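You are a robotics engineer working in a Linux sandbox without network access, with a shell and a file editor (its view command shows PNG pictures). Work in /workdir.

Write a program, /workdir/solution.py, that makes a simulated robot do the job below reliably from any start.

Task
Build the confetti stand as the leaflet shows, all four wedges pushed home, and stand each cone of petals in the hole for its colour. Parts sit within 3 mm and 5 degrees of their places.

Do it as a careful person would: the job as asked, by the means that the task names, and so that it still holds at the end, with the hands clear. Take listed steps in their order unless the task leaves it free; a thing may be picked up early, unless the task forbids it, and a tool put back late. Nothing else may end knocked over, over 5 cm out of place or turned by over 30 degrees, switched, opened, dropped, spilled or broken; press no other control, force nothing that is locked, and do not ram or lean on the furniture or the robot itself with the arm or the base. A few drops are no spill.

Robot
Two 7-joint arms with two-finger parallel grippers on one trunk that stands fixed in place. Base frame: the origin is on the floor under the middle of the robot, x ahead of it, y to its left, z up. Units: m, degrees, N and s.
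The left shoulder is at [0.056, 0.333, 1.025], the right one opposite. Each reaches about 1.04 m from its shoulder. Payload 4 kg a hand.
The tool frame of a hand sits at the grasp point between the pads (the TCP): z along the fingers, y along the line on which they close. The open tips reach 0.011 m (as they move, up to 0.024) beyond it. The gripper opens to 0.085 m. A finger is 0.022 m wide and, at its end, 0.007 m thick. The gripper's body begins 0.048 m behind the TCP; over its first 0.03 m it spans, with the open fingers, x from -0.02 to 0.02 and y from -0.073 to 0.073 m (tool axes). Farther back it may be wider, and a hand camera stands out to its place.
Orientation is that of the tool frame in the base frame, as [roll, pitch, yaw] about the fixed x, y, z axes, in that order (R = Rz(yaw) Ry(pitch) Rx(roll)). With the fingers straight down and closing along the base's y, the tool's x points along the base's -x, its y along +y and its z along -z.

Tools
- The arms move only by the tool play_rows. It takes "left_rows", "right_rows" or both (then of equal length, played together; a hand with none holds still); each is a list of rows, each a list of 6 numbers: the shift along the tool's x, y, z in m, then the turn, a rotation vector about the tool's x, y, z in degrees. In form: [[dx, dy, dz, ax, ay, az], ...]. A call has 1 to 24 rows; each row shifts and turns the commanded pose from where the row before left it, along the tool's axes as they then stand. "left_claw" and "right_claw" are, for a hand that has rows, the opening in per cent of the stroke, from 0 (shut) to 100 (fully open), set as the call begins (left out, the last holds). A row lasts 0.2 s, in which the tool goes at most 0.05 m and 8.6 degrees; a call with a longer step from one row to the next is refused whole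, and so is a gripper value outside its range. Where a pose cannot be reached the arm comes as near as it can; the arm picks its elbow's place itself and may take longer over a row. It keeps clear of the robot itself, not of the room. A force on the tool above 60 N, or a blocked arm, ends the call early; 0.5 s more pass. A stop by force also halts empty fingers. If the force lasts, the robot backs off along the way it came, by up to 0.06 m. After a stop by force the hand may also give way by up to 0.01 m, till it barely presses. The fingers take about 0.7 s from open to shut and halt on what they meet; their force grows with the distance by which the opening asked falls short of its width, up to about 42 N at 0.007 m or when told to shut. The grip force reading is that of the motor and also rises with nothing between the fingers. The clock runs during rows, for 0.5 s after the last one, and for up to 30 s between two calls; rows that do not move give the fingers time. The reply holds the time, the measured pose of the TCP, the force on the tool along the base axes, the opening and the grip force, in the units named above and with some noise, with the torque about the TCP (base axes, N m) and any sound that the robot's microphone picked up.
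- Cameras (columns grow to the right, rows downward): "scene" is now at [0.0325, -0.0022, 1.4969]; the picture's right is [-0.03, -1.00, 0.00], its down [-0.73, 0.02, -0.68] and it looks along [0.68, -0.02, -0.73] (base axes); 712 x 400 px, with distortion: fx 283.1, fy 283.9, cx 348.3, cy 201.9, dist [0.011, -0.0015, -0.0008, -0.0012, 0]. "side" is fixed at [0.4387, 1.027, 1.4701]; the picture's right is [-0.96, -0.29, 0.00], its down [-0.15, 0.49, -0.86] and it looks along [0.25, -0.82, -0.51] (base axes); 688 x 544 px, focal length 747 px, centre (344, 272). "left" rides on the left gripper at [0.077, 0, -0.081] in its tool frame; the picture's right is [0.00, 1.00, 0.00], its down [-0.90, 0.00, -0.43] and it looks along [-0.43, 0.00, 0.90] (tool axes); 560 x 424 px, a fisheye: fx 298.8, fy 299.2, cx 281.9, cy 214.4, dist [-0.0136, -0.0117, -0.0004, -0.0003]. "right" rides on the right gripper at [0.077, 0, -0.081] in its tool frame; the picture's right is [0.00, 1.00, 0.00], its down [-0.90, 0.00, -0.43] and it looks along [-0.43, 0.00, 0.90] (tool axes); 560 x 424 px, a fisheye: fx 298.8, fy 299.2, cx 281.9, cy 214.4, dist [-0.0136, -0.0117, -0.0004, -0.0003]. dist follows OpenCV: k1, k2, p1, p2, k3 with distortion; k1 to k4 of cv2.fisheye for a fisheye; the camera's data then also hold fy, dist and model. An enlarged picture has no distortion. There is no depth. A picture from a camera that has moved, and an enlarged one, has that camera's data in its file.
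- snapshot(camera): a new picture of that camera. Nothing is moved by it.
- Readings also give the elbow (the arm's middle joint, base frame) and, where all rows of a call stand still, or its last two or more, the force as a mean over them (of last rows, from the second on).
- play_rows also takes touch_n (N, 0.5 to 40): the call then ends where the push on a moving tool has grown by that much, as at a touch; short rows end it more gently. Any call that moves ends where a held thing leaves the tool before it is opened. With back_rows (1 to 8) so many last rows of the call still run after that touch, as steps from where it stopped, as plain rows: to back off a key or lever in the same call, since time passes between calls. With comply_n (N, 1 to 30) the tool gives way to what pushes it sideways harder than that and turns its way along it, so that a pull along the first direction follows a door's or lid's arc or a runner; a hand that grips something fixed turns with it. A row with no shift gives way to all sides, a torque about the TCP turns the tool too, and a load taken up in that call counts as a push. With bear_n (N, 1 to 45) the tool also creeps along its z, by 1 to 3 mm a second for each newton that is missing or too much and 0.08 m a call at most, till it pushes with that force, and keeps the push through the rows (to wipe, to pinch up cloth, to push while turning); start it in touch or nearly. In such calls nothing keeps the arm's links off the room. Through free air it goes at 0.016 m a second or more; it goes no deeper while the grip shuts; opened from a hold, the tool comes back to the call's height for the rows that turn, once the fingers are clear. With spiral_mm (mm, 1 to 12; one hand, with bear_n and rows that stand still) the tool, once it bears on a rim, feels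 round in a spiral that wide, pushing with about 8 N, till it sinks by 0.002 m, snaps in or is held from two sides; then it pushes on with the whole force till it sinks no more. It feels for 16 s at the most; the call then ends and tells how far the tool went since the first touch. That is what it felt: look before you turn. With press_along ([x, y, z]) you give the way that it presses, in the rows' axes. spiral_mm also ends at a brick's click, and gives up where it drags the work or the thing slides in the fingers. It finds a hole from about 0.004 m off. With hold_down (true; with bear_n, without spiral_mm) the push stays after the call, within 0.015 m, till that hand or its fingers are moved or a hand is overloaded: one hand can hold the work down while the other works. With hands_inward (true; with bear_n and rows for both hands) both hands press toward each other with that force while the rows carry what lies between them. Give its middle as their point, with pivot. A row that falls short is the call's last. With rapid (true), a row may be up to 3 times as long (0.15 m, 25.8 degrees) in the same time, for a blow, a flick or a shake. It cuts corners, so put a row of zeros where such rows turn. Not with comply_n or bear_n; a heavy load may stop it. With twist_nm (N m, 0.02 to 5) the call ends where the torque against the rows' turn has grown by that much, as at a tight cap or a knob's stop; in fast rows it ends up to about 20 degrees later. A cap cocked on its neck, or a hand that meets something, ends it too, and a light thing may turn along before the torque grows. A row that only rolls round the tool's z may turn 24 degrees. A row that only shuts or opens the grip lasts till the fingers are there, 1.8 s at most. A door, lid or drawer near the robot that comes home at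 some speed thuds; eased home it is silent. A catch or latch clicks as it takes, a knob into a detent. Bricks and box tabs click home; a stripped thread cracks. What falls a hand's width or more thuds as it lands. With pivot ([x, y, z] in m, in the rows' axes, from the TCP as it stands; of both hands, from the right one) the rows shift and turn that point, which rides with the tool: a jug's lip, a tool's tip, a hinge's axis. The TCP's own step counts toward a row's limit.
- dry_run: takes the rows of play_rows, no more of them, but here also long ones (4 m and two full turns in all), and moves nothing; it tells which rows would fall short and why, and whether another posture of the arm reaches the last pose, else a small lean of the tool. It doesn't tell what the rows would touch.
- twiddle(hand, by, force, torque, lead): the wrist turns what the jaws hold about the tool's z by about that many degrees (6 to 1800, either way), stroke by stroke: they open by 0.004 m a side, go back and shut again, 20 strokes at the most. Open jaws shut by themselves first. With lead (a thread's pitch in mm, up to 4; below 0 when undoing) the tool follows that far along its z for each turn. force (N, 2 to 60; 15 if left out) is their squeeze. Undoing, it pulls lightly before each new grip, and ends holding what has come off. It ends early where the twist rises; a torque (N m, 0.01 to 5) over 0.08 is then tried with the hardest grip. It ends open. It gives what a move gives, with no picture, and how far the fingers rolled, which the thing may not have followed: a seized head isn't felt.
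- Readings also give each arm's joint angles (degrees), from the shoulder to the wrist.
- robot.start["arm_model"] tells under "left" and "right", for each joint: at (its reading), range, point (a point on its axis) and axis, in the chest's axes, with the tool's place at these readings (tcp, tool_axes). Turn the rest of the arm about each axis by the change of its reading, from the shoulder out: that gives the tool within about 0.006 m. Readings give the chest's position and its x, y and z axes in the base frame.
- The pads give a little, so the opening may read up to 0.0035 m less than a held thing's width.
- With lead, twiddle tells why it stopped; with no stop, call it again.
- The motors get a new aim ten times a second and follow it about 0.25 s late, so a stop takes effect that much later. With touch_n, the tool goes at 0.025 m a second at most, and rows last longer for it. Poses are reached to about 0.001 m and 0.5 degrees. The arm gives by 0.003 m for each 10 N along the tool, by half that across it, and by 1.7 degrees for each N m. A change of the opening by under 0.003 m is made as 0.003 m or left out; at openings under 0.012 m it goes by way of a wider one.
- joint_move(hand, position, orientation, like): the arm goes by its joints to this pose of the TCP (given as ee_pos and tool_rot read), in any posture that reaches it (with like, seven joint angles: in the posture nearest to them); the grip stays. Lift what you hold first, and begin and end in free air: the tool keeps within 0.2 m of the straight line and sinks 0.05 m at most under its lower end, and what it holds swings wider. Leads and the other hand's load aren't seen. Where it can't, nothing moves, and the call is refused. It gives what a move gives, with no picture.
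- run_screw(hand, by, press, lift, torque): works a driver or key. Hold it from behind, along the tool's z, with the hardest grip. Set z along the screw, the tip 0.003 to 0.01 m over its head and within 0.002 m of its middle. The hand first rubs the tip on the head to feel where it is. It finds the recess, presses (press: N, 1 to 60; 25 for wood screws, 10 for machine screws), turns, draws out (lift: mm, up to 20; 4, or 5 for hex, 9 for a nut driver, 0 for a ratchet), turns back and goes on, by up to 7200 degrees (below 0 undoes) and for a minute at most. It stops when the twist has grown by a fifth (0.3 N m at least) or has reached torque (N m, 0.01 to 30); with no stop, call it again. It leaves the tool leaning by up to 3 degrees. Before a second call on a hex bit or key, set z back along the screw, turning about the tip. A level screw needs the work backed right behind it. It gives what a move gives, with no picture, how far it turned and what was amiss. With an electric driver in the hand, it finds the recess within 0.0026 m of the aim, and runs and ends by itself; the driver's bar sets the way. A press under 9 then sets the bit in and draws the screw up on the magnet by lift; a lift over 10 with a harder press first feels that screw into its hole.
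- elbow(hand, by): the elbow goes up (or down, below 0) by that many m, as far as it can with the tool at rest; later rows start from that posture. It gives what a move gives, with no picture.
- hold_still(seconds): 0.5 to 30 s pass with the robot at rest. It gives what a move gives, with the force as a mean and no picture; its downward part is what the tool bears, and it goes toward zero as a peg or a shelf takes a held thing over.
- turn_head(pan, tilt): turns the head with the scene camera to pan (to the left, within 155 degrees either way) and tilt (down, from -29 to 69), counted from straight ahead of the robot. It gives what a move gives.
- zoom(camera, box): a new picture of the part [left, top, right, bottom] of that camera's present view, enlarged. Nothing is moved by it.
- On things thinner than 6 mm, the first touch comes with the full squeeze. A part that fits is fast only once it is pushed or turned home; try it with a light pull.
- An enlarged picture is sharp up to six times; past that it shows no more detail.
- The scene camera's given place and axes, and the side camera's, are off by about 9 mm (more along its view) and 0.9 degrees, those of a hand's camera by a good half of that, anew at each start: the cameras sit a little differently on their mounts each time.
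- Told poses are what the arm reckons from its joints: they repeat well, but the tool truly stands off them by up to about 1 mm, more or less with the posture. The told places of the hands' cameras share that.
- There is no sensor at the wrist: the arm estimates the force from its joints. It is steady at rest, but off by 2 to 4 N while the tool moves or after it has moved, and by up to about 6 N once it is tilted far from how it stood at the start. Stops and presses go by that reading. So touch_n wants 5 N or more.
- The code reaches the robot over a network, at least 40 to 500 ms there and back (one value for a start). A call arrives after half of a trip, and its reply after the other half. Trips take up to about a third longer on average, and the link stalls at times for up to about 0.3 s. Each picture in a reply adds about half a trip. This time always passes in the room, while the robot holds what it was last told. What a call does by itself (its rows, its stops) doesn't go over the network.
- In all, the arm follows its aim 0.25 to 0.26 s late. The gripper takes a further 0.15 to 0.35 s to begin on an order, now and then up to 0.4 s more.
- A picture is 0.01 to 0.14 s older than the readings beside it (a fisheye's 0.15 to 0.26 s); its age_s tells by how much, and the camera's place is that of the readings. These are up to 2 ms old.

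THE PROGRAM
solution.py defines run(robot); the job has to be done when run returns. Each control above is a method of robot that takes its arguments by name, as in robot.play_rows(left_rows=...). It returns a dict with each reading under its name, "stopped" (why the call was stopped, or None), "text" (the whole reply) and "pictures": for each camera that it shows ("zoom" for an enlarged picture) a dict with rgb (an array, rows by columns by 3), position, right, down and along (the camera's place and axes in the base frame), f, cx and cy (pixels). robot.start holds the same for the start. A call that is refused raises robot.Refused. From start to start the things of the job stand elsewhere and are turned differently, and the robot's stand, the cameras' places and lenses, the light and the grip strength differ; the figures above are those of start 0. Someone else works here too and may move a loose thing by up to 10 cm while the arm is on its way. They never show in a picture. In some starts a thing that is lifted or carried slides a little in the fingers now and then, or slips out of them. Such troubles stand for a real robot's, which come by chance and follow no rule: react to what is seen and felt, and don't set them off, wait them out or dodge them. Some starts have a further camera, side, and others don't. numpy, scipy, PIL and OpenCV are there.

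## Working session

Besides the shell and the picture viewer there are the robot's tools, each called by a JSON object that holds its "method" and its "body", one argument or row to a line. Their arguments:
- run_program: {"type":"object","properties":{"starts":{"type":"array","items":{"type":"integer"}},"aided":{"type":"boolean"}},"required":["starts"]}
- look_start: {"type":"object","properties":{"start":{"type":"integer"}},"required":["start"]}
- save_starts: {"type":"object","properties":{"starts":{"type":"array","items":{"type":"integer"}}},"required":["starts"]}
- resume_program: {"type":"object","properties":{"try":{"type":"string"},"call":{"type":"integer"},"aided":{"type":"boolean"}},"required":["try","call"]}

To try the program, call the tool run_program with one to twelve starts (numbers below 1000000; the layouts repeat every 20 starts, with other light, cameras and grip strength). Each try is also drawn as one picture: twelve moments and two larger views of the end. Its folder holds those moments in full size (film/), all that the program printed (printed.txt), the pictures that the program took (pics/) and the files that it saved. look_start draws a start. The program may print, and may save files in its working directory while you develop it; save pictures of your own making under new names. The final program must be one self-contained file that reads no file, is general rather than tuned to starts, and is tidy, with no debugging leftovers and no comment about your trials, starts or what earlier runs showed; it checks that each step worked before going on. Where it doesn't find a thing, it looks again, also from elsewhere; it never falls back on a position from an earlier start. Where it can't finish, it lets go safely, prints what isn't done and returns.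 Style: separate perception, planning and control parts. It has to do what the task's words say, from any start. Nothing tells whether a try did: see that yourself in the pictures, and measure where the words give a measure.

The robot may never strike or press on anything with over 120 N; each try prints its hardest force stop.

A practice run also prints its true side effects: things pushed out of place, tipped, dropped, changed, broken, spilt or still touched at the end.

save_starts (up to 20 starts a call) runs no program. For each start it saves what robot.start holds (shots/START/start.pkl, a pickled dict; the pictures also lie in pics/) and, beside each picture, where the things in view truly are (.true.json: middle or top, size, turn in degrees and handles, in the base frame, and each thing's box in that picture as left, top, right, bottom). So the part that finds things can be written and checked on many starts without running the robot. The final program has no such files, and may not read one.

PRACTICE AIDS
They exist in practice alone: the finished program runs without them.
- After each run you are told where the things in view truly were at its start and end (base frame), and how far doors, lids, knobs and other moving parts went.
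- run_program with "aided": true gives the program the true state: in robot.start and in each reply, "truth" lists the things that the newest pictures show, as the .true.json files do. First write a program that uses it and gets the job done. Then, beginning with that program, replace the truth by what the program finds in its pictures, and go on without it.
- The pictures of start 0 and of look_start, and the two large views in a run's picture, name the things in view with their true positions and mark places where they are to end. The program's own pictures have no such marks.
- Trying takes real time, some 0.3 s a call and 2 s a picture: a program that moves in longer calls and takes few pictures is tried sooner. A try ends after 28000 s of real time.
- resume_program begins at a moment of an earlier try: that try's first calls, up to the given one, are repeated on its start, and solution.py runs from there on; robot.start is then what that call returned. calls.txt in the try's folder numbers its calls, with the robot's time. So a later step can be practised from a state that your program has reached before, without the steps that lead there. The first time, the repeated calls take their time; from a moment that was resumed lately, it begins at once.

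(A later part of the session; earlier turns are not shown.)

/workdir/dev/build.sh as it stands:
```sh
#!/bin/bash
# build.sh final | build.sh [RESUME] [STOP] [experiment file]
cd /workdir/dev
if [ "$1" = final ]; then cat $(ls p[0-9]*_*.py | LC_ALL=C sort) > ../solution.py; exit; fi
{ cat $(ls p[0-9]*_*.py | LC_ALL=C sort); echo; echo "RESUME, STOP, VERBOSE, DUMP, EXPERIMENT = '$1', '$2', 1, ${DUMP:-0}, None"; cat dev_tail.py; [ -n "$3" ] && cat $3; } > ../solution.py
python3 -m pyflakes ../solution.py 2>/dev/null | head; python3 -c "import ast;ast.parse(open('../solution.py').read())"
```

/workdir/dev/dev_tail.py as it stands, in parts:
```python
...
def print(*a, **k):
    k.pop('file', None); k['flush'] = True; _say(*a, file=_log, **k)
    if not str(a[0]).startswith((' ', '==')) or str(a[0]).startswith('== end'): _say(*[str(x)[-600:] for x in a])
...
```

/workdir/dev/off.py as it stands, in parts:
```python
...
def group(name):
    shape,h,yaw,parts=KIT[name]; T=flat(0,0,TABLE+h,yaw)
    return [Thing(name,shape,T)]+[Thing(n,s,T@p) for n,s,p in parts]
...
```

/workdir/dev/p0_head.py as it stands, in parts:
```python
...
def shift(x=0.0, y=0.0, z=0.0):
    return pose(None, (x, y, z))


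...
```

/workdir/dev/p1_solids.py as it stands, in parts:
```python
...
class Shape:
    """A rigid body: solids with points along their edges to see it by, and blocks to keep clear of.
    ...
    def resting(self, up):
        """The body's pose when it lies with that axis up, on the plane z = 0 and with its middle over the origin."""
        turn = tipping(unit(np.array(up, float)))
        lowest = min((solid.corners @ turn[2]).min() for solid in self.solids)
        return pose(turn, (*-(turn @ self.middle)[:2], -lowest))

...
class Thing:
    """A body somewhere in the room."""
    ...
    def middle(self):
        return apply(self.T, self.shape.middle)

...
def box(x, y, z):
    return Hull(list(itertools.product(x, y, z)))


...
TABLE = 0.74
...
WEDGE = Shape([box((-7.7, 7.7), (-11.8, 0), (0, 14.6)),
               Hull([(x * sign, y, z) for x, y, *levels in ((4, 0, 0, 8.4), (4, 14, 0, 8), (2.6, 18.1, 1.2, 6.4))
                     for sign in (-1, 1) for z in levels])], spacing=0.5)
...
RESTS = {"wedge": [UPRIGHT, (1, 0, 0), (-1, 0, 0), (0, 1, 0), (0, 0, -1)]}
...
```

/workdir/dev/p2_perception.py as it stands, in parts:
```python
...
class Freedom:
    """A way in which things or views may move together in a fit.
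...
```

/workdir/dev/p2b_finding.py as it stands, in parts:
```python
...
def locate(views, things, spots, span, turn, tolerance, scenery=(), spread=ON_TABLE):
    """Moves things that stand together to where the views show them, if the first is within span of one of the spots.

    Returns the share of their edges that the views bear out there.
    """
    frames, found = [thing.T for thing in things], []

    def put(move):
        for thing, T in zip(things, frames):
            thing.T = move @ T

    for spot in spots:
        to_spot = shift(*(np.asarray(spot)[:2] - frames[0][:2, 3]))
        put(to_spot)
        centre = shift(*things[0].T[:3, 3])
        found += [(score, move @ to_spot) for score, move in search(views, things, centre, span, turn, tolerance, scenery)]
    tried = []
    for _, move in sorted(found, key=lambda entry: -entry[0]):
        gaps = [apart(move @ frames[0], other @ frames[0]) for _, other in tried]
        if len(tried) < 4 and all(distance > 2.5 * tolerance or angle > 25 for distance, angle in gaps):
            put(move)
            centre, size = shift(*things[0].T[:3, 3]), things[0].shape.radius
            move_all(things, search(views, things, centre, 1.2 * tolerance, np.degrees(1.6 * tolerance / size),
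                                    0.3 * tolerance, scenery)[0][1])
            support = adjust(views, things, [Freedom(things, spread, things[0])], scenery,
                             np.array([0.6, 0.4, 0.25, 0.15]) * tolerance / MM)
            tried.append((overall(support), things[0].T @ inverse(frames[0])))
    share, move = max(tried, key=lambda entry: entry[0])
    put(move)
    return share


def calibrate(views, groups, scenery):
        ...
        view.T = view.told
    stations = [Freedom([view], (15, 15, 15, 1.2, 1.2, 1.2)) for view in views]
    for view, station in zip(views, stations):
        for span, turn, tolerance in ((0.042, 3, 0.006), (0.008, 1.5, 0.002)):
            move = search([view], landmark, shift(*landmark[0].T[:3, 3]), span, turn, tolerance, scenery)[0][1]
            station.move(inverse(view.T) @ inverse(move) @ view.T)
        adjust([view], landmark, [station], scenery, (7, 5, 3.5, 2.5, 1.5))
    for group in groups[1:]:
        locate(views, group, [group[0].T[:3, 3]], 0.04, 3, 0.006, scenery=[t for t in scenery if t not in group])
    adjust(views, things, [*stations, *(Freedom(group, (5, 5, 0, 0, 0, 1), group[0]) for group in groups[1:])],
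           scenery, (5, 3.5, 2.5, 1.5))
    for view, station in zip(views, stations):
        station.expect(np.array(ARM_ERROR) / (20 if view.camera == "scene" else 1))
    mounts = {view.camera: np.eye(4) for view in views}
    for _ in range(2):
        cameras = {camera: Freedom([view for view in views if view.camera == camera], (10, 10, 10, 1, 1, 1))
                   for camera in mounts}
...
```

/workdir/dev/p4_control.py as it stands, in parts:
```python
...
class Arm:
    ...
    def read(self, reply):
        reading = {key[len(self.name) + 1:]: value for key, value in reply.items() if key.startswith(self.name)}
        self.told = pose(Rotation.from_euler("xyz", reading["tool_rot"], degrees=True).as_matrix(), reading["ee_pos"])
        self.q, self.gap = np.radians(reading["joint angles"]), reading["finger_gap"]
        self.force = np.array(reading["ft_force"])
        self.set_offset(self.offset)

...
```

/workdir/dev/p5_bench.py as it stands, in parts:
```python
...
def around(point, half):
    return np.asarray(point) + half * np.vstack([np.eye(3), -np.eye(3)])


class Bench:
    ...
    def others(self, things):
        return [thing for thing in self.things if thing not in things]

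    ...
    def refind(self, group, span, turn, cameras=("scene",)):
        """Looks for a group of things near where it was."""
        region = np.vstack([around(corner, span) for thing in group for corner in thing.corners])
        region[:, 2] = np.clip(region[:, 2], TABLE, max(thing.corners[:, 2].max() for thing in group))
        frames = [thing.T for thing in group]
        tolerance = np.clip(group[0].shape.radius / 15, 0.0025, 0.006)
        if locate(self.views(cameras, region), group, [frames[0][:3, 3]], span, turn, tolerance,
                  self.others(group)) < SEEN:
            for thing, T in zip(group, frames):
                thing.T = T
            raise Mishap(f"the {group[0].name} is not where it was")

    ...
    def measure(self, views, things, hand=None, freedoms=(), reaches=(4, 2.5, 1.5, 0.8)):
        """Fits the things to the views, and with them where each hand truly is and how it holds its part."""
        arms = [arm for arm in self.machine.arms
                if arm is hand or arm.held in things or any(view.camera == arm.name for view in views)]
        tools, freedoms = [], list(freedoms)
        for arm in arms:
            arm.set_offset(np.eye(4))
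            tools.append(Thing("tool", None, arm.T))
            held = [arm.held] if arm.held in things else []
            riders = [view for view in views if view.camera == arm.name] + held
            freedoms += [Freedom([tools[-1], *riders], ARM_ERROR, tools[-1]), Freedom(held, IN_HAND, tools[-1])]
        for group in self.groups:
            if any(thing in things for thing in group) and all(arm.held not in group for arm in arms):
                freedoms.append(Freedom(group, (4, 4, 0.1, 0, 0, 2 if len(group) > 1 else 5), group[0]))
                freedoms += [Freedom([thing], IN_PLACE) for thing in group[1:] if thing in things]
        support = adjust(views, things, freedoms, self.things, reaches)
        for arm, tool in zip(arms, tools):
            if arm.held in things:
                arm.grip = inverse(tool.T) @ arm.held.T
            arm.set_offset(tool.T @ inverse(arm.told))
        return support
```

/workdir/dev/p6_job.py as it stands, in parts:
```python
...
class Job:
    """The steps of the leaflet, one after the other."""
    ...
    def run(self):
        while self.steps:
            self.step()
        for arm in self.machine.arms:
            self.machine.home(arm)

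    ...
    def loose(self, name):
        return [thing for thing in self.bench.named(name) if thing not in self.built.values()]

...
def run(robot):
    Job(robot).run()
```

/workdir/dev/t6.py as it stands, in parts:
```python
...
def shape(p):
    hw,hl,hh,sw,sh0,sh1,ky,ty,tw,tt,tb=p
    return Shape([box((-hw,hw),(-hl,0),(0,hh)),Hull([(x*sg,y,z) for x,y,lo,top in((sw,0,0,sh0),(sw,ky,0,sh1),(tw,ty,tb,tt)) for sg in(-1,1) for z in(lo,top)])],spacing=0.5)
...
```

View /workdir/start0/pics/000_scene.png

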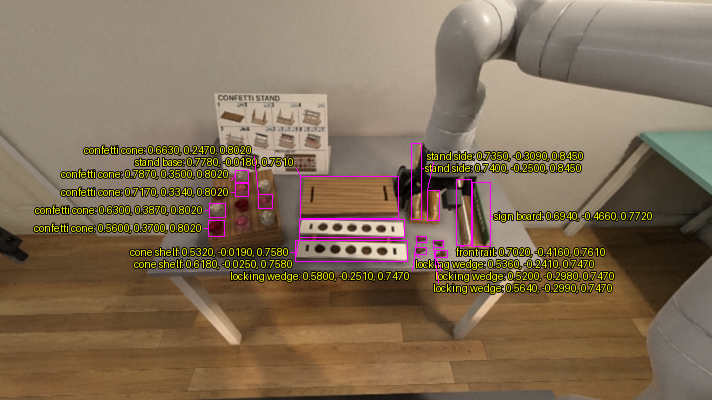

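```bash
cd /workdir && ls runs/017_start0 | head -60; ls runs/017_start0/pics | tail -12; dev/lg 017_start0 219 400 150 | tail -50
```

```text
calls.txt
ck0219.pkl
ck0289.pkl
ck0337.pkl
film
film.png
log.txt
m0225.jpg
m0225.pkl
m0232.jpg
m0232.pkl
m0233.jpg
m0233.pkl
m0234.jpg
m0234.pkl
m0235.jpg
m0235.pkl
m0236.jpg
m0236.pkl
m0237.jpg
m0237.pkl
m0238.jpg
m0238.pkl
m0239.jpg
m0239.pkl
m0240.jpg
m0240.pkl
m0241.jpg
m0241.pkl
m0245.jpg
m0245.pkl
m0259.jpg
m0259.pkl
m0269.jpg
m0269.pkl
m0273.jpg
m0273.pkl
m0289.jpg
m0289.pkl
m0293.jpg
m0293.pkl
m0307.jpg
m0307.pkl
m0317.jpg
m0317.pkl
m0321.jpg
m0321.pkl
m0337.jpg
m0337.pkl
m0341.jpg
m0341.pkl
m0342.jpg
m0342.pkl
m0343.jpg
m0343.pkl
m0344.jpg
m0344.pkl
m0345.jpg
m0345.pkl
m0346.jpg
385_zoom.json
385_zoom.png
386_zoom.json
386_zoom.png
387_zoom.json
387_zoom.png
388_zoom.json
388_zoom.png
389_zoom.json
389_zoom.png
390_zoom.json
390_zoom.png
 MEASURE #317 ['s', 'r', 'l'] wedge:0.83/300[0.9 -0.5 -0.9 -1.4 1.4 -0.4] side:0.90/552 shelf:0.71/704[0.3 -0. -0.2 -0.2 0.1 -0.2]
 misplacement wedge [0.84 5.48 9.59] [0.5 -5.5 9.1 -1.6 1.2 -0.1]
 #318 t=510 r n=6 p=[727.7 -185.6 891.6] F=[1.3 1.2 0.1] gap=12.0/41.8 q=[31 41 25 93 -30 15 10] 
 MEASURE #321 ['s', 'r', 'l'] wedge:0.85/162[0.1 0.4 0.7 0.8 0.1 0.1] side:0.90/539 shelf:0.77/701
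 misplacement wedge [0.85 0.71 0.74] [-0.8 0.7 0.5 0.8 0.3 0.]
 #322 t=513 r n=6 {'touch_n': 8} p=[728.9 -179.2 891.1] F=[-0.4 -1.3 0.6] gap=12.0/42.2 q=[34 42 27 92 -30 14 8] 
 #323 t=514 r n=1 {'claw': 18.8} p=[728.9 -179.3 890.9] F=[-0.3 -1. 0.9] gap=15.6/0.0 q=[34 42 27 92 -30 14 8] 
 #324 t=516 r n=5 p=[728.7 -179.1 925.8] F=[1.6 1.4 0.2] gap=15.6/0.1 q=[36 39 31 91 -28 20 7] 
 #325 t=517 r n=3 {'claw': 68.2} p=[729.6 -159.9 922.3] F=[-1.3 -0.1 2.] gap=58.0/0.0 q=[39 41 33 87 -27 24 3] 
 #326 t=520 r n=10 {'touch_n': 10} p=[730. -159.8 887.6] F=[1. -0.2 0.4] gap=58.0/0.0 q=[37 44 30 89 -28 19 4] 
 #327 t=521 r n=1 {'claw': 56.5} p=[730. -159.8 887.8] F=[1. -0.1 0.4] gap=48.0/0.0 q=[37 44 30 89 -28 19 4] 
 #328 t=522 r n=1 {'claw': 47.1} p=[730. -159.8 887.7] F=[1. -0.1 0.4] gap=40.0/0.1 q=[37 44 30 89 -28 19 4] 
 #329 t=523 r n=1 {'claw': 37.6} p=[730. -159.8 887.7] F=[1. -0.2 0.3] gap=32.0/0.1 q=[37 44 30 89 -28 19 4] 
 #330 t=524 r n=1 {'claw': 30.6} p=[730. -159.8 887.7] F=[1. -0.2 0.4] gap=26.0/0.1 q=[37 44 30 89 -28 19 4] 
 #331 t=526 r n=1 {'claw': 0.0} p=[730.3 -159.5 888.4] F=[0.3 0.5 1.6] gap=20.8/41.6 q=[37 44 30 89 -28 19 5] 
 #332 t=527 r n=3 p=[730.3 -159.6 888.4] F=[0.8 0.6 1.8] gap=20.8/42.2 q=[37 44 30 89 -28 19 5] 
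 #333 t=528 r n=1 {'claw': 37.6} p=[729.9 -159.8 887.8] F=[-0.6 2.1 1.1] gap=32.0/0.0 q=[37 44 30 89 -28 19 5] 
 #334 t=530 r n=5 p=[730.1 -158.8 923.] F=[1.1 1.3 1.1] gap=32.0/0.0 q=[38 41 33 87 -27 24 3] 
 MEASURE #337 ['s', 'r', 'l'] base:0.81/169[-0.4 -0.3 -0. 0. 0. 0.2] side:0.91/506 rail:0.97/330[-0.4 -0.3 -0.1 0. -0. 0.3] shelf:0.65/386 shelf:0.79/
 misplacement wedge [0.18 0.28 0.16] [0.2 -0.3 -0. -0.3 0. 0.]
== the upper left wedge at call 337 t=530 real=530
 #338 t=533 r n=11 p=[538.6 -460.6 1070.2] F=[-0.8 -0.6 -0.1] gap=32.0/0.0 q=[9 17 37 87 -18 66 31] 
 #339 t=536 joint r n=0 p=[540. -460. 1069.8] F=[1.7 0. -0.4] gap=32.0/0.0 q=[-16 16 2 86 -6 65 20] 
the upper left wedge: no wedge is within reach
 #340 t=540 l n=14 p=[539. 459.7 1068.8] F=[0.4 -0.8 -1.2] gap=22.4/0.1 q=[-17 15 2 86 -6 64 20] 
 MEASURE #341 ['s'] carrier:0.62/346
 MEASURE #342 ['s'] base:0.63/203 side:0.75/228[-0.5 0.2 -0. 0. -0. 0.] side:0.77/221 rail:0.99/372 shelf:0.82/344 shelf:0.84/340 wedge:0.95/205[-0.6 
 MEASURE #343 ['s'] rack:0.81/400
 MEASURE #344 ['s'] holder:0.79/301 sign:0.98/265
 MEASURE #345 ['s'] tray:0.71/271
 MEASURE #346 ['s'] leaflet:0.69/376
 MEASURE #347 ['s'] wedge:0.94/340
 MEASURE #348 ['s'] wedge:0.08/349[-1.2 -2.4 0. 0. 0. 9.4]
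the upper left wedge: no wedge is within reach
 Traceback (most recent call last):
 File "solution.py", line 1730, in run
 try: (EXPERIMENT or Job.run)(job)
 ~~~~~~~~~~~~~~~~~~~~~~~^^^^^
 File "solution.py", line 1346, in run
 self.step()
 ~~~~~~~~~^^
 File "solution.py", line 1723, in _step_logged
 _step(self)
 ~~~~~^^^^^^
 File "solution.py", line 1363, in step
 raise Mishap("gave up")
<run_path>.Mishap: gave up

FAILED the upper left wedge Mishap('gave up')
== end t=540 calls=349 real=546 left: 13
```

```bash
cd /workdir && ls shots | head -30; ls shots/1 shots/1/pics; cat shots/1/pics/000_scene.true.json | head -c 2500; nproc; free -g
```

```text
0
1
10
11
12
13
14
15
16
17
18
19
2
3
4
5
6
7
8
9
shots/1:
pics
start.pkl

shots/1/pics:
000_left.json
000_left.png
000_left.true.json
000_right.json
000_right.png
000_right.true.json
000_scene.json
000_scene.png
000_scene.true.json
000_side.json
000_side.png
000_side.true.json
{"time_s": 0.0, "things": [{"name": "stand base", "centre": [0.793, -0.015, 0.751], "size": [0.34, 0.19, 0.022], "yaw": -85.0, "tilt": 0, "foot_top_z": [0.74, 0.762], "box": [315, 162, 418, 206]}, {"name": "stand side", "centre": [0.77, -0.248, 0.845], "size": [0.009, 0.18, 0.199], "yaw": -87.0, "tilt": 0, "foot_top_z": [0.746, 0.945], "box": [429, 176, 443, 208]}, {"name": "stand side", "centre": [0.774, -0.308, 0.845], "size": [0.009, 0.18, 0.199], "yaw": -87.0, "tilt": 0, "foot_top_z": [0.746, 0.945], "box": [452, 167, 465, 208]}, {"name": "front rail", "centre": [0.712, -0.418, 0.761], "size": [0.31, 0.005, 0.03], "yaw": -2.0, "tilt": 0, "foot_top_z": [0.746, 0.776], "box": [478, 167, 502, 245]}, {"name": "sign board", "centre": [0.71, -0.468, 0.772], "size": [0.31, 0.005, 0.052], "yaw": -2.0, "tilt": 0, "foot_top_z": [0.746, 0.798], "box": [492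, 164, 523, 245]}, {"name": "cone shelf", "centre": [0.54, -0.034, 0.758], "size": [0.34, 0.056, 0.009], "yaw": -92.0, "tilt": 0, "foot_top_z": [0.754, 0.763], "box": [311, 229, 429, 255]}, {"name": "locking wedge", "centre": [0.639, -0.295, 0.747], "size": [0.03, 0.016, 0.015], "yaw": 91.0, "tilt": 0, "foot_top_z": [0.74, 0.755], "box": [447, 217, 457, 225]}, {"name": "locking wedge", "centre": [0.596, -0.363, 0.747], "size": [0.03, 0.016, 0.015], "yaw": -86.0, "tilt": 0, "foot_top_z": [0.74, 0.755], "box": [472, 230, 484, 237]}, {"name": "cone shelf", "centre": [0.626, -0.037, 0.758], "size": [0.34, 0.056, 0.009], "yaw": -92.0, "tilt": 0, "foot_top_z": [0.754, 0.763], "box": [316, 208, 426, 231]}, {"name": "locking wedge", "centre": [0.544, -0.258, 0.747], "size": [0.03, 0.016, 0.015], "yaw": 108.0, "tilt": 0, "foot_top_z": [0.74, 0.755], "box": [439, 243, 450, 250]}, {"name": "locking wedge", "centre": [0.634, -0.351, 0.747], "size": [0.03, 0.016, 0.015], "yaw": -104.0, "tilt": 0, "foot_top_z": [0.74, 0.755], "box": [465, 221, 477, 227]}, {"name": "confetti cone", "centre": [0.618, 0.388, 0.802], "size": [0.042, 0.042, 0.11], "yaw": -58.0, "tilt": 0, "foot_top_z": [0.747, 0.857], "box": [219, 188, 235, 204]}, {"name": "confetti cone", "centre": [0.717, 0.364, 0.802], "size": [0.042, 0.042, 0.11], "yaw": -8.0, "tilt": 0, "foot_top_z": [0.747, 0.857], "box": [240, 166, 252, 180]}, {"name": "confetti cone", "centre": [0.557, 0.35, 0.802], "size": [0.042, 0.042, 0.11], "yaw": 42.0, "tilt": 0, "foot_top_z": [0.747, 0.857], "box": [226, 204, 242, 220]}, {"name": "confetti cone", "centre": [0.693, 0.265, 0.802], "si2
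               total        used        free      shared  buff/cache   available
Mem:               3           0           3           0           0           3
Swap:              0           0           0
```

```bash
cd /workdir/dev && cat > e6.py <<'EOF'
def EXPERIMENT(job):
    b = job.bench
    ws = job.loose('wedge'); print(' wedges', [w.middle for w in ws])
    w = ws[1]
    views = b.views(['scene'], around((0.498, -0.308, 0.747), 0.04))
    best = []
    for up in RESTS['wedge']:
        w.T = shift(z=TABLE) @ WEDGE.resting(up)
        grp = [Thing('frame', Shape([box((-1,1),(-1,1),(0,1))], spacing=5), shift(z=TABLE)), w]
        s = locate(views, grp, [(0.498, -0.308)], 0.012, 180, 0.002, b.others([w]))
        best.append((s, w.T)); print(' ', up, s, w.middle)
    w.T = max(best, key=lambda e: e[0])[1]
    b.origins.clear()
    Job.run(job)
EOF
DUMP=1 ./build.sh 017_start0/ck0337.pkl "" e6.py; grep -n "ON_TABLE" p*.py
```

```text
p2b_finding.py:7:ON_TABLE = (20, 20, 0, 0, 0, 8)                      # spreads for Freedom
p2b_finding.py:22:def locate(views, things, spots, span, turn, tolerance, scenery=(), spread=ON_TABLE):
```

```bash
cd /workdir/dev && python3 - <<'EOF'
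import re
s=open('p2b_finding.py').read()
s=s.replace('''def locate(views, things, spots''','''def sliding(things, spread):
    """The freedom of things that stand together to move about the middle of the first, in level axes."""
    frame = Thing("frame", None, shift(*things[0].middle))
    return Freedom([frame, *things], spread, frame)


def locate(views, things, spots''')
s=s.replace('''    frames, found = [thing.T for thing in things], []
''','''    frames, middle, found = [thing.T for thing in things], things[0].middle, []
''')
s=s.replace('''        to_spot = shift(*(np.asarray(spot)[:2] - frames[0][:2, 3]))
        put(to_spot)
        centre = shift(*things[0].T[:3, 3])
''','''        to_spot = shift(*(np.asarray(spot)[:2] - middle[:2]))
        put(to_spot)
        centre = shift(*things[0].middle)
''')
s=s.replace("centre, size = shift(*things[0].T[:3, 3]), things[0].shape.radius","centre, size = shift(*things[0].middle), things[0].shape.radius")
s=s.replace("[Freedom(things, spread, things[0])], scenery,","[sliding(things, spread)], scenery,")
s=s.replace("locate(views, group, [group[0].T[:3, 3]], 0.04","locate(views, group, [group[0].middle], 0.04")
open('p2b_finding.py','w').write(s)
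s=open('p5_bench.py').read()
s=s.replace("group, [frames[0][:3, 3]], span","group, [group[0].middle], span")
s=s.replace("freedoms.append(Freedom(group, (4, 4, 0.1, 0, 0, 2 if len(group) > 1 else 5), group[0]))","freedoms.append(sliding(group, (4, 4, 0.1, 0, 0, 2 if len(group) > 1 else 5)))")
open('p5_bench.py','w').write(s)
s=open('e6.py').read()
s=s.replace("grp = [Thing('frame', Shape([box((-1,1),(-1,1),(0,1))], spacing=5), shift(z=TABLE)), w]","grp = [w]")
open('e6.py','w').write(s)
EOF
DUMP=1 ./build.sh 017_start0/ck0337.pkl "" e6.py
```

```text
(no output)
```

{"method": "resume_program", "body": {
  "try": "017_start0",
  "call": 337
}}

```text
start 0: the program ran to its end; ended at 521 s after 3 calls; force stops 1, the hardest at 73 N; side effects: none; picture: runs/018_start0/film.png
truly, at the start (base frame, m): stand base middle [0.778, -0.018, 0.751], turned -90.0 degrees; stand side middle [0.74, -0.25, 0.845], turned -94.0 degrees; stand side middle [0.735, -0.309, 0.845], turned -94.0 degrees; front rail middle [0.702, -0.416, 0.761], turned -9.0 degrees; sign board middle [0.694, -0.466, 0.772], turned -9.0 degrees; cone shelf middle [0.532, -0.019, 0.758], turned -94.0 degrees; locking wedge middle [0.536, -0.241, 0.747], turned 102.0 degrees; locking wedge middle [0.52, -0.298, 0.747], turned -76.0 degrees; cone shelf middle [0.618, -0.025, 0.758], turned -94.0 degrees; locking wedge middle [0.58, -0.251, 0.747], turned 92.0 degrees; locking wedge middle [0.564, -0.299, 0.747], turned -114.0 degrees; confetti cone middle [0.63, 0.387, 0.802], turned -77.0 degrees; confetti cone middle [0.717, 0.334, 0.802], turned -27.0 degrees; confetti cone middle [0.56, 0.37, 0.802], turned 23.0 degrees; confetti cone middle [0.663, 0.247, 0.802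], turned 73.0 degrees; confetti cone middle [0.787, 0.35, 0.802], turned 123.0 degrees
truly, at the end (base frame, m): stand base middle [0.784, -0.018, 0.751], turned -88.0 degrees; stand side middle [0.776, 0.117, 0.848], turned -88.0 degrees; stand side middle [0.788, -0.153, 0.848], turned -87.0 degrees; front rail middle [0.704, -0.021, 0.787], turned 92.0 degrees; sign board middle [0.694, -0.466, 0.772], turned -9.0 degrees; cone shelf middle [0.813, -0.017, 0.893], turned -88.0 degrees; locking wedge middle [0.536, -0.241, 0.747], turned 102.0 degrees; locking wedge middle [0.738, -0.402, 0.755], turned -90.0 degrees; cone shelf middle [0.748, -0.019, 0.853], turned -88.0 degrees; locking wedge middle [0.58, -0.251, 0.747], turned 92.0 degrees; locking wedge middle [0.564, -0.299, 0.747], turned -114.0 degrees; confetti cone middle [0.63, 0.387, 0.802], turned -77.0 degrees; confetti cone middle [0.717, 0.334, 0.802], turned -27.0 degrees; confetti cone middle [0.56, 0.37, 0.802], turned 23.0 degrees; confetti cone middle [0.663, 0.247, 0.802], turned 73.0 degrees; confetti cone middle [0.787, 0.35, 0.802], turned 123.0 degrees
FAILED the upper left wedge Refused('row 1 steps farther than a row can; nothing moved')
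== end t=520 calls=339 real=191 left: 13
```

```bash
cd /workdir && cat runs/018_start0/log.txt | cut -c1-220 | head -30; head -5 runs/018_start0/calls.txt; sed -n '215,262p' runs/018_start0/calls.txt | cut -c1-170; echo; sed -n '215,262p' runs/017_start0/calls.txt | cut -c1-170
```

```text
 wedges [array([ 0.56, -0.3 ,  0.75]), array([ 0.56, -0.3 ,  0.75])]
  (0, 0, 1) 0.15318155 [ 0.49 -0.3   0.75]
  (1, 0, 0) 0.1711181 [ 0.48 -0.32  0.75]
  (-1, 0, 0) 0.16553597 [ 0.48 -0.3   0.75]
  (0, 1, 0) 0.105813175 [ 0.49 -0.32  0.75]
  (0, 0, -1) 0.11826799 [ 0.48 -0.31  0.75]
== the upper left wedge at call 338 t=0 real=185
  #339 t=520 play_ l n=14  p=[ 537.8  460.1 1069.8] F=[ 1.  -0.8 -1.3] M=[ 0.01 -0.05  0.09] gap=22.4/0.1 q=[-18  15   1  86  -6  64  20]  stops so far: 1, the hardest at 73 N
  REFUSED play_rows row 1 steps farther than a row can; nothing moved
 Traceback (most recent call last):
  File "solution.py", line 1817, in run
    try: (EXPERIMENT or Job.run)(job)
         ~~~~~~~~~~~~~~~~~~~~~~~^^^^^
  File "solution.py", line 1834, in EXPERIMENT
    Job.run(job)
    ~~~~~~~^^^^^
  File "solution.py", line 1409, in run
    self.step()
    ~~~~~~~~~^^
  File "solution.py", line 1810, in _step_logged
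    _step(self)
    ~~~~~^^^^^^
  File "solution.py", line 1419, in step
    getattr(self, method)(*arguments)
    ~~~~~~~~~~~~~~~~~~~~~^^^^^^^^^^^^
  File "solution.py", line 1626, in wedge
    part = self.wedge_for(arm, grip)
  File "solution.py", line 1664, in wedge_for
    self.lay_out(*move)
    ~~~~~~~~~~~~^^^^^^^
1 1.2 s play_rows
2 4.0 s play_rows
3 4.8 s play_rows
4 7.4 s play_rows
5 9.8 s play_rows
215 342.0 s play_rows
216 343.8 s play_rows
217 343.8 s zoom
218 344.0 s zoom
219 344.1 s zoom
220 348.6 s play_rows
221 352.6 s play_rows
222 355.6 s joint_move
223 361.4 s play_rows
224 361.4 s zoom
225 361.6 s zoom
226 362.7 s play_rows
227 364.7 s play_rows
228 366.1 s play_rows
229 367.9 s play_rows
230 372.5 s play_rows
231 375.7 s play_rows
232 375.8 s zoom
233 376.0 s zoom
234 376.3 s zoom
235 376.5 s zoom
236 376.7 s zoom
237 377.0 s zoom
238 377.2 s zoom
239 377.4 s zoom
240 377.6 s zoom
241 377.8 s zoom
242 378.0 s zoom
243 386.8 s play_rows
244 386.9 s zoom
245 387.1 s zoom
246 388.2 s play_rows
247 389.8 s play_rows
248 391.2 s play_rows
249 393.1 s play_rows
250 396.8 s play_rows
251 397.8 s play_rows
252 400.0 s play_rows
253 401.4 s play_rows
254 403.1 s play_rows
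255 404.6 s play_rows
256 405.9 s play_rows
257 407.1 s play_rows
258 407.2 s zoom
259 407.3 s zoom
260 408.8 s play_rows
261 410.8 s play_rows
262 411.9 s play_rows

215 342.0 s play_rows
216 343.8 s play_rows
217 343.8 s zoom
218 344.0 s zoom
219 344.1 s zoom
220 348.6 s play_rows
221 352.6 s play_rows
222 355.6 s joint_move
223 361.4 s play_rows
224 361.4 s zoom
225 361.6 s zoom
226 362.7 s play_rows
227 364.7 s play_rows
228 366.1 s play_rows
229 367.9 s play_rows
230 369.2 s play_rows
231 372.6 s play_rows
232 372.7 s zoom
233 372.9 s zoom
234 373.2 s zoom
235 373.4 s zoom
236 373.6 s zoom
237 374.0 s zoom
238 374.1 s zoom
239 374.3 s zoom
240 374.6 s zoom
241 374.7 s zoom
242 374.9 s zoom
243 384.0 s play_rows
244 384.1 s zoom
245 384.3 s zoom
246 385.4 s play_rows
247 387.4 s play_rows
248 388.8 s play_rows
249 390.5 s play_rows
250 394.3 s play_rows
251 397.5 s play_rows
252 399.7 s play_rows
253 400.9 s play_rows
254 402.5 s play_rows
255 406.0 s play_rows
256 409.9 s play_rows
257 411.0 s play_rows
258 411.1 s zoom
259 411.3 s zoom
260 412.6 s play_rows
261 414.6 s play_rows
262 415.8 s play_rows
```

View /workdir/runs/018_start0/film.png

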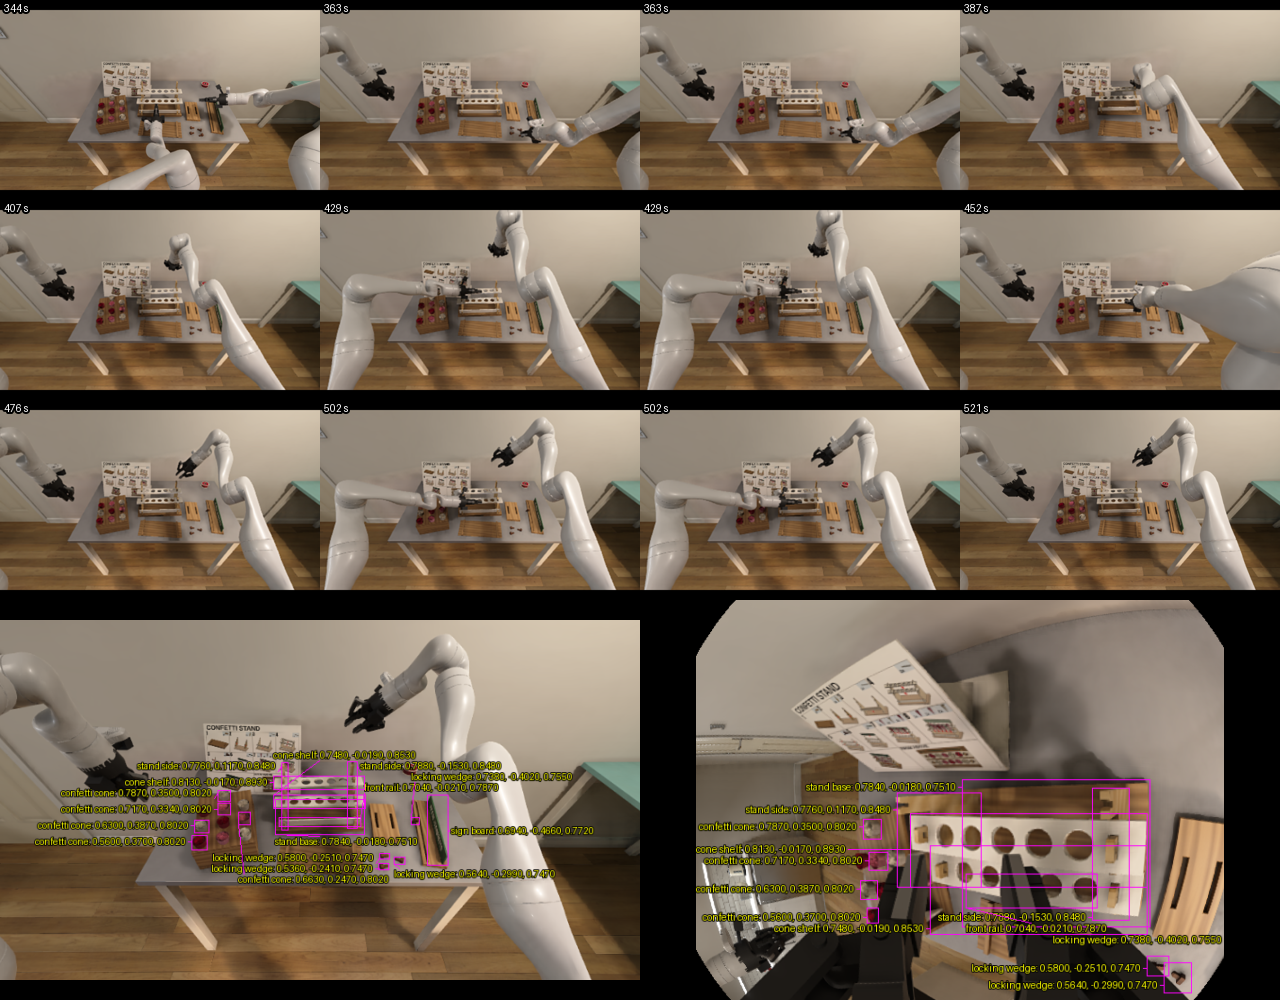

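```bash
cd /workdir/dev && DUMP=1 ./build.sh
```

```text
(no output)
```

{"method": "run_program", "body": {
  "starts": [1,2,3,4]
}}

```text
start 1: the program ran to its end; ended at 748 s after 484 calls; force stops 0; side effects: stand cone is still touched; picture: runs/019_start1/film.png
truly, at the start (base frame, m): stand base middle [0.793, -0.015, 0.751], turned -85.0 degrees; stand side middle [0.77, -0.248, 0.845], turned -87.0 degrees; stand side middle [0.774, -0.308, 0.845], turned -87.0 degrees; front rail middle [0.712, -0.418, 0.761], turned -2.0 degrees; sign board middle [0.71, -0.468, 0.772], turned -2.0 degrees; cone shelf middle [0.54, -0.034, 0.758], turned -92.0 degrees; locking wedge middle [0.639, -0.295, 0.747], turned 91.0 degrees; locking wedge middle [0.596, -0.363, 0.747], turned -86.0 degrees; cone shelf middle [0.626, -0.037, 0.758], turned -92.0 degrees; locking wedge middle [0.544, -0.258, 0.747], turned 108.0 degrees; locking wedge middle [0.634, -0.351, 0.747], turned -104.0 degrees; confetti cone middle [0.618, 0.388, 0.802], turned -58.0 degrees; confetti cone middle [0.717, 0.364, 0.802], turned -8.0 degrees; confetti cone middle [0.557, 0.35, 0.802], turned 42.0 degrees; confetti cone middle [0.693, 0.265, 0.802], turned 92.0 degrees; confetti cone middle [0.778, 0.402, 0.802], turned 142.0 degrees
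truly, at the end (base frame, m): stand base middle [0.793, -0.015, 0.751], turned -85.0 degrees; stand side middle [0.779, 0.119, 0.847], turned -85.0 degrees; stand side middle [0.803, -0.15, 0.847], turned -85.0 degrees; front rail middle [0.713, -0.022, 0.787], turned 95.0 degrees; sign board middle [0.868, -0.008, 0.947], turned 95.0 degrees; cone shelf middle [0.822, -0.013, 0.892], turned -85.0 degrees; locking wedge middle [0.746, 0.117, 0.864], turned 95.0 degrees; locking wedge middle [0.77, -0.154, 0.864], turned -85.0 degrees; cone shelf middle [0.757, -0.018, 0.852], turned -85.0 degrees; locking wedge middle [0.81, 0.124, 0.904], turned 96.0 degrees; locking wedge middle [0.834, -0.149, 0.904], turned -86.0 degrees; confetti cone middle [0.618, 0.388, 0.802], turned -58.0 degrees; confetti cone middle [0.717, 0.364, 0.802], turned -8.0 degrees; confetti cone middle [0.557, 0.35, 0.802], turned 42.0 degrees; confetti cone middle [0.693, 0.265, 0.802], turned 92.0 degrees; confetti cone middle [0.778, 0.402, 0.802], turned 142.0 degrees
cone 5 from the left on the upper shelf: the cone does not sit in its place
cone 5 from the left on the upper shelf: no free way for the left arm
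FAILED cone 5 from the left on the upper shelf Mishap('no free way for the left arm')
== end t=748 calls=484 real=1019 left: 10

start 2: the program ran to its end; ended at 198 s after 129 calls; force stops 0; side effects: stand rail is still touched; picture: runs/019_start2/film.png
truly, at the start (base frame, m): stand base middle [0.781, -0.011, 0.751], turned -88.0 degrees; stand side middle [0.769, -0.25, 0.845], turned -85.0 degrees; stand side middle [0.775, -0.31, 0.845], turned -85.0 degrees; front rail middle [0.672, -0.404, 0.761], turned -8.0 degrees; sign board middle [0.665, -0.454, 0.772], turned -8.0 degrees; cone shelf middle [0.542, -0.048, 0.758], turned -89.0 degrees; locking wedge middle [0.512, -0.256, 0.747], turned 105.0 degrees; locking wedge middle [0.549, -0.334, 0.747], turned -109.0 degrees; cone shelf middle [0.628, -0.047, 0.758], turned -89.0 degrees; locking wedge middle [0.643, -0.303, 0.747], turned 86.0 degrees; locking wedge middle [0.589, -0.271, 0.747], turned -120.0 degrees; confetti cone middle [0.61, 0.387, 0.802], turned -67.0 degrees; confetti cone middle [0.704, 0.348, 0.802], turned -17.0 degrees; confetti cone middle [0.544, 0.359, 0.802], turned 33.0 degrees; confetti cone middle [0.665, 0.254, 0.802], turned 83.0 degrees; confetti cone middle [0.771, 0.376, 0.802], turned 133.0 degrees
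truly, at the end (base frame, m): stand base middle [0.781, -0.011, 0.751], turned -88.0 degrees; stand side middle [0.775, 0.123, 0.847], turned -88.0 degrees; stand side middle [0.783, -0.146, 0.847], turned -88.0 degrees; front rail middle [0.701, -0.004, 0.797], turned 92.0 degrees; sign board middle [0.665, -0.454, 0.772], turned -8.0 degrees; cone shelf middle [0.542, -0.048, 0.758], turned -89.0 degrees; locking wedge middle [0.512, -0.256, 0.747], turned 105.0 degrees; locking wedge middle [0.549, -0.334, 0.747], turned -109.0 degrees; cone shelf middle [0.628, -0.047, 0.758], turned -89.0 degrees; locking wedge middle [0.643, -0.303, 0.747], turned 86.0 degrees; locking wedge middle [0.589, -0.271, 0.747], turned -120.0 degrees; confetti cone middle [0.61, 0.387, 0.802], turned -67.0 degrees; confetti cone middle [0.704, 0.348, 0.802], turned -17.0 degrees; confetti cone middle [0.544, 0.359, 0.802], turned 33.0 degrees; confetti cone middle [0.665, 0.254, 0.802], turned 83.0 degrees; confetti cone middle [0.771, 0.376, 0.802], turned 133.0 degrees
the front rail: the rail did not go in
FAILED the front rail Mishap('the rail did not go in')
== end t=198 calls=129 real=310 left: 18

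start 3: the program ran to its end; ended at 720 s after 488 calls; force stops 0; side effects: stand cone is still touched; picture: runs/019_start3/film.png
truly, at the start (base frame, m): stand base middle [0.783, -0.019, 0.751], turned -87.0 degrees; stand side middle [0.721, -0.242, 0.845], turned -84.0 degrees; stand side middle [0.727, -0.302, 0.845], turned -84.0 degrees; front rail middle [0.703, -0.404, 0.761], turned -12.0 degrees; sign board middle [0.693, -0.453, 0.772], turned -12.0 degrees; cone shelf middle [0.528, 0.0, 0.758], turned -88.0 degrees; locking wedge middle [0.515, -0.245, 0.747], turned 88.0 degrees; locking wedge middle [0.527, -0.3, 0.747], turned -96.0 degrees; cone shelf middle [0.614, 0.003, 0.758], turned -88.0 degrees; locking wedge middle [0.574, -0.253, 0.747], turned 82.0 degrees; locking wedge middle [0.563, -0.311, 0.747], turned -92.0 degrees; confetti cone middle [0.681, 0.438, 0.802], turned -119.0 degrees; confetti cone middle [0.708, 0.34, 0.802], turned -69.0 degrees; confetti cone middle [0.618, 0.473, 0.802], turned -19.0 degrees; confetti cone middle [0.61, 0.312, 0.802], turned 31.0 degrees; confetti cone middle [0.771, 0.304, 0.802], turned 81.0 degrees
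truly, at the end (base frame, m): stand base middle [0.783, -0.019, 0.751], turned -87.0 degrees; stand side middle [0.775, 0.116, 0.848], turned -87.0 degrees; stand side middle [0.788, -0.154, 0.847], turned -87.0 degrees; front rail middle [0.704, -0.023, 0.787], turned 93.0 degrees; sign board middle [0.86, -0.016, 0.947], turned 93.0 degrees; cone shelf middle [0.813, -0.017, 0.893], turned -87.0 degrees; locking wedge middle [0.741, 0.116, 0.865], turned 93.0 degrees; locking wedge middle [0.82, -0.154, 0.904], turned -87.0 degrees; cone shelf middle [0.748, -0.021, 0.853], turned -87.0 degrees; locking wedge middle [0.806, 0.12, 0.905], turned 93.0 degrees; locking wedge middle [0.755, -0.158, 0.864], turned -87.0 degrees; confetti cone middle [0.681, 0.438, 0.802], turned -119.0 degrees; confetti cone middle [0.812, -0.017, 0.865], turned -110.0 degrees; confetti cone middle [0.618, 0.473, 0.802], turned -19.0 degrees; confetti cone middle [0.61, 0.311, 0.903], turned 31.0 degrees; confetti cone middle [0.816, -0.065, 0.865], turned 40.0 degrees
cone 3 from the left on the upper shelf: the cone does not sit in its place
cone 3 from the left on the upper shelf: no free way for the left arm
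FAILED cone 3 from the left on the upper shelf Mishap('no free way for the left arm')
== end t=720 calls=488 real=1009 left: 8

start 4: the program ran to its end; ended at 608 s after 468 calls; force stops 0; side effects: stand sign is still touched; picture: runs/019_start4/film.png
truly, at the start (base frame, m): stand base middle [0.801, -0.021, 0.751], turned -86.0 degrees; stand side middle [0.765, -0.249, 0.845], turned -89.0 degrees; stand side middle [0.765, -0.309, 0.845], turned -89.0 degrees; front rail middle [0.731, -0.411, 0.761], turned 2.0 degrees; sign board middle [0.733, -0.461, 0.772], turned 2.0 degrees; cone shelf middle [0.545, -0.019, 0.758], turned -87.0 degrees; locking wedge middle [0.52, -0.246, 0.747], turned 84.0 degrees; locking wedge middle [0.521, -0.342, 0.747], turned -78.0 degrees; cone shelf middle [0.631, -0.015, 0.758], turned -87.0 degrees; locking wedge middle [0.582, -0.232, 0.747], turned 80.0 degrees; locking wedge middle [0.614, -0.314, 0.747], turned -84.0 degrees; confetti cone middle [0.615, 0.41, 0.802], turned -70.0 degrees; confetti cone middle [0.708, 0.367, 0.802], turned -20.0 degrees; confetti cone middle [0.548, 0.385, 0.802], turned 30.0 degrees; confetti cone middle [0.665, 0.275, 0.802], turned 80.0 degrees; confetti cone middle [0.775, 0.392, 0.802], turned 130.0 degrees
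truly, at the end (base frame, m): stand base middle [0.801, -0.021, 0.751], turned -86.0 degrees; stand side middle [0.79, 0.114, 0.848], turned -86.0 degrees; stand side middle [0.808, -0.156, 0.848], turned -86.0 degrees; front rail middle [0.721, -0.026, 0.787], turned 94.0 degrees; sign board middle [0.883, -0.017, 0.973], turned 94.0 degrees; cone shelf middle [0.829, -0.019, 0.893], turned -86.0 degrees; locking wedge middle [0.756, 0.113, 0.865], turned 94.0 degrees; locking wedge middle [0.774, -0.16, 0.865], turned -86.0 degrees; cone shelf middle [0.765, -0.023, 0.853], turned -86.0 degrees; locking wedge middle [0.821, 0.118, 0.905], turned 94.0 degrees; locking wedge middle [0.839, -0.155, 0.905], turned -86.0 degrees; confetti cone middle [0.615, 0.41, 0.802], turned -70.0 degrees; confetti cone middle [0.708, 0.367, 0.802], turned -20.0 degrees; confetti cone middle [0.548, 0.385, 0.802], turned 30.0 degrees; confetti cone middle [0.665, 0.275, 0.802], turned 80.0 degrees; confetti cone middle [0.775, 0.392, 0.802], turned 130.0 degrees
the sign: the sign is not in the hand as it was
FAILED the sign Mishap('the sign is not in the hand as it was')
== end t=607 calls=468 real=911 left: 11
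```

```bash
cd /workdir; for s in 1 2 3 4; do echo start $s; grep -E '^==|^[a-zA-Z]' runs/019_start$s/log.txt | cut -c1-90 | tr '\n' ';' | sed 's/== //g; s/ at call / #/g; s/ real=[0-9]*//g'; echo; done; dev/lg 019_start2 105 130 210
```

```text
start 1
finding the kit #0 t=0;the left side #40 t=83;the right side #65 t=128;the front rail #90 t=165;the upper shelf #121 t=208;the lower shelf #166 t=270;the upper right wedge #241 t=352;the lower right wedge #287 t=418;the upper left wedge #320 t=465;the lower left wedge #356 t=529;the sign #402 t=613;cone 5 from the left on the upper shelf #448 t=678;cone 5 from the left on the upper shelf: the cone does not sit in its place;cone 5 from the left on the upper shelf: no free way for the left arm;FAILED cone 5 from the left on the upper shelf Mishap('no free way for the left arm');end t=748 calls=484 left: 10;
start 2
finding the kit #0 t=0;the left side #39 t=80;the right side #66 t=119;the front rail #95 t=157;the front rail: the rail did not go in;FAILED the front rail Mishap('the rail did not go in');end t=198 calls=129 left: 18;
start 3
finding the kit #0 t=0;the left side #39 t=80;the right side #62 t=118;the front rail #94 t=157;the upper shelf #125 t=197;the lower shelf #177 t=257;the upper right wedge #224 t=323;the lower right wedge #258 t=375;the upper left wedge #291 t=422;the lower left wedge #327 t=480;the sign #362 t=536;cone 5 from the left on the upper shelf #421 t=606;cone 4 from the left on the upper shelf #439 t=640;cone 3 from the left on the upper shelf #456 t=669;cone 3 from the left on the upper shelf: the cone does not sit in its place;cone 3 from the left on the upper shelf: no free way for the left arm;FAILED cone 3 from the left on the upper shelf Mishap('no free way for the left arm');end t=720 calls=488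 left: 8;
start 4
finding the kit #0 t=0;the left side #39 t=79;the right side #79 t=123;the front rail #104 t=157;the upper shelf #164 t=205;the lower shelf #209 t=261;the upper right wedge #255 t=324;the lower right wedge #294 t=381;the upper left wedge #335 t=436;the lower left wedge #374 t=493;the sign #408 t=544;the sign: the sign is not in the hand as it was;FAILED the sign Mishap('the sign is not in the hand as it was');end t=607 calls=468 left: 11;
 #105 t=182 r n=15 p=[700.4 -24.4 856.1] F=[1.1 0.4 -0.5] gap=4.8/28.7 q=[8 63 -23 46 -4 66 76] 
 #106 t=185 l n=11 p=[639.1 228.3 919.1] F=[-0.2 1.9 3.1] gap=85.2/0.1 q=[-24 41 -25 91 -34 42 64] 
 MEASURE #112 ['s', 's', 'r', 'r', 'l', 'l'] rail:0.84/1091[0.6 -0.5 1.4 0.2 -0.6 -0.2] base:0.72/860 side:0.87/594[-0. 0.4 -0.7 0.1 -0. 0.1] side:0.83/260
 misplacement rail [1.17 1.11 14.7] [-0.1 -0.9 13.5 0.4 -0.5 -0.3]
 #113 t=188 r n=7 p=[701.1 -23.6 843.5] F=[-0.5 0.6 0.] gap=4.8/28.0 q=[8 64 -23 46 -4 66 76] 
 MEASURE #119 ['s', 's', 'r', 'r', 'l', 'l'] rail:0.84/1079[0.1 -1. -0.1 0.1 0. 0.1] base:0.77/843 side:0.87/569 side:0.86/250
 misplacement rail [0.94 1.29 2.33] [0.3 -1. 0.7 0.6 0.1 -0.2]
 #120 t=191 r n=4 p=[700. -22.3 842.7] F=[0. 0. -0.1] gap=4.8/28.8 q=[8 64 -22 45 -4 66 76] 
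 MEASURE #126 ['s', 's', 'r', 'r', 'l', 'l'] rail:0.84/1082 base:0.77/850 side:0.87/575 side:0.86/259
 misplacement rail [1.13 0.17 0.93] [-1.1 0. 0.2 -0.3 0.2 0.]
 #127 t=193 r n=3 p=[700.7 -22.3 840.6] F=[-0.5 0.2 0.2] gap=4.8/28.2 q=[8 64 -22 45 -4 66 76] 
 #128 t=196 r n=13 {'touch_n': 10} p=[700.1 -22.5 822.8] F=[1.3 1. 2.7] gap=4.8/28.3 q=[8 65 -22 46 -4 64 77] STOP11: touch
 #129 t=198 r n=7 {'touch_n': 10} p=[700.5 -22.5 822.8] F=[0.7 1.2 2.1] gap=4.8/28.6 q=[8 65 -22 46 -4 64 77] STOP5: touch
the front rail: the rail did not go in
 Traceback (most recent call last):
 File "solution.py", line 1817, in run
 try: (EXPERIMENT or Job.run)(job)
 ~~~~~~~~~~~~~~~~~~~~~~~^^^^^
 File "solution.py", line 1409, in run
 self.step()
 ~~~~~~~~~^^
 File "solution.py", line 1810, in _step_logged
 _step(self)
 ~~~~~^^^^^^
 File "solution.py", line 1419, in step
 getattr(self, method)(*arguments)
 ~~~~~~~~~~~~~~~~~~~~~^^^^^^^^^^^^
 File "solution.py", line 1582, in rail
 cameras = self.lower(self.right, seat, 0.026, [(0, -SPAN, 0), (0, SPAN, 0)], (1.3, 1.2, 2.5))
 File "solution.py", line 1550, in lower
 raise Mishap(f"the {part.name} did not go in")
<run_path>.Mishap: the rail did not go in

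FAILED the front rail Mishap('the rail did not go in')
== end t=198 calls=129 real=310 left: 18
```

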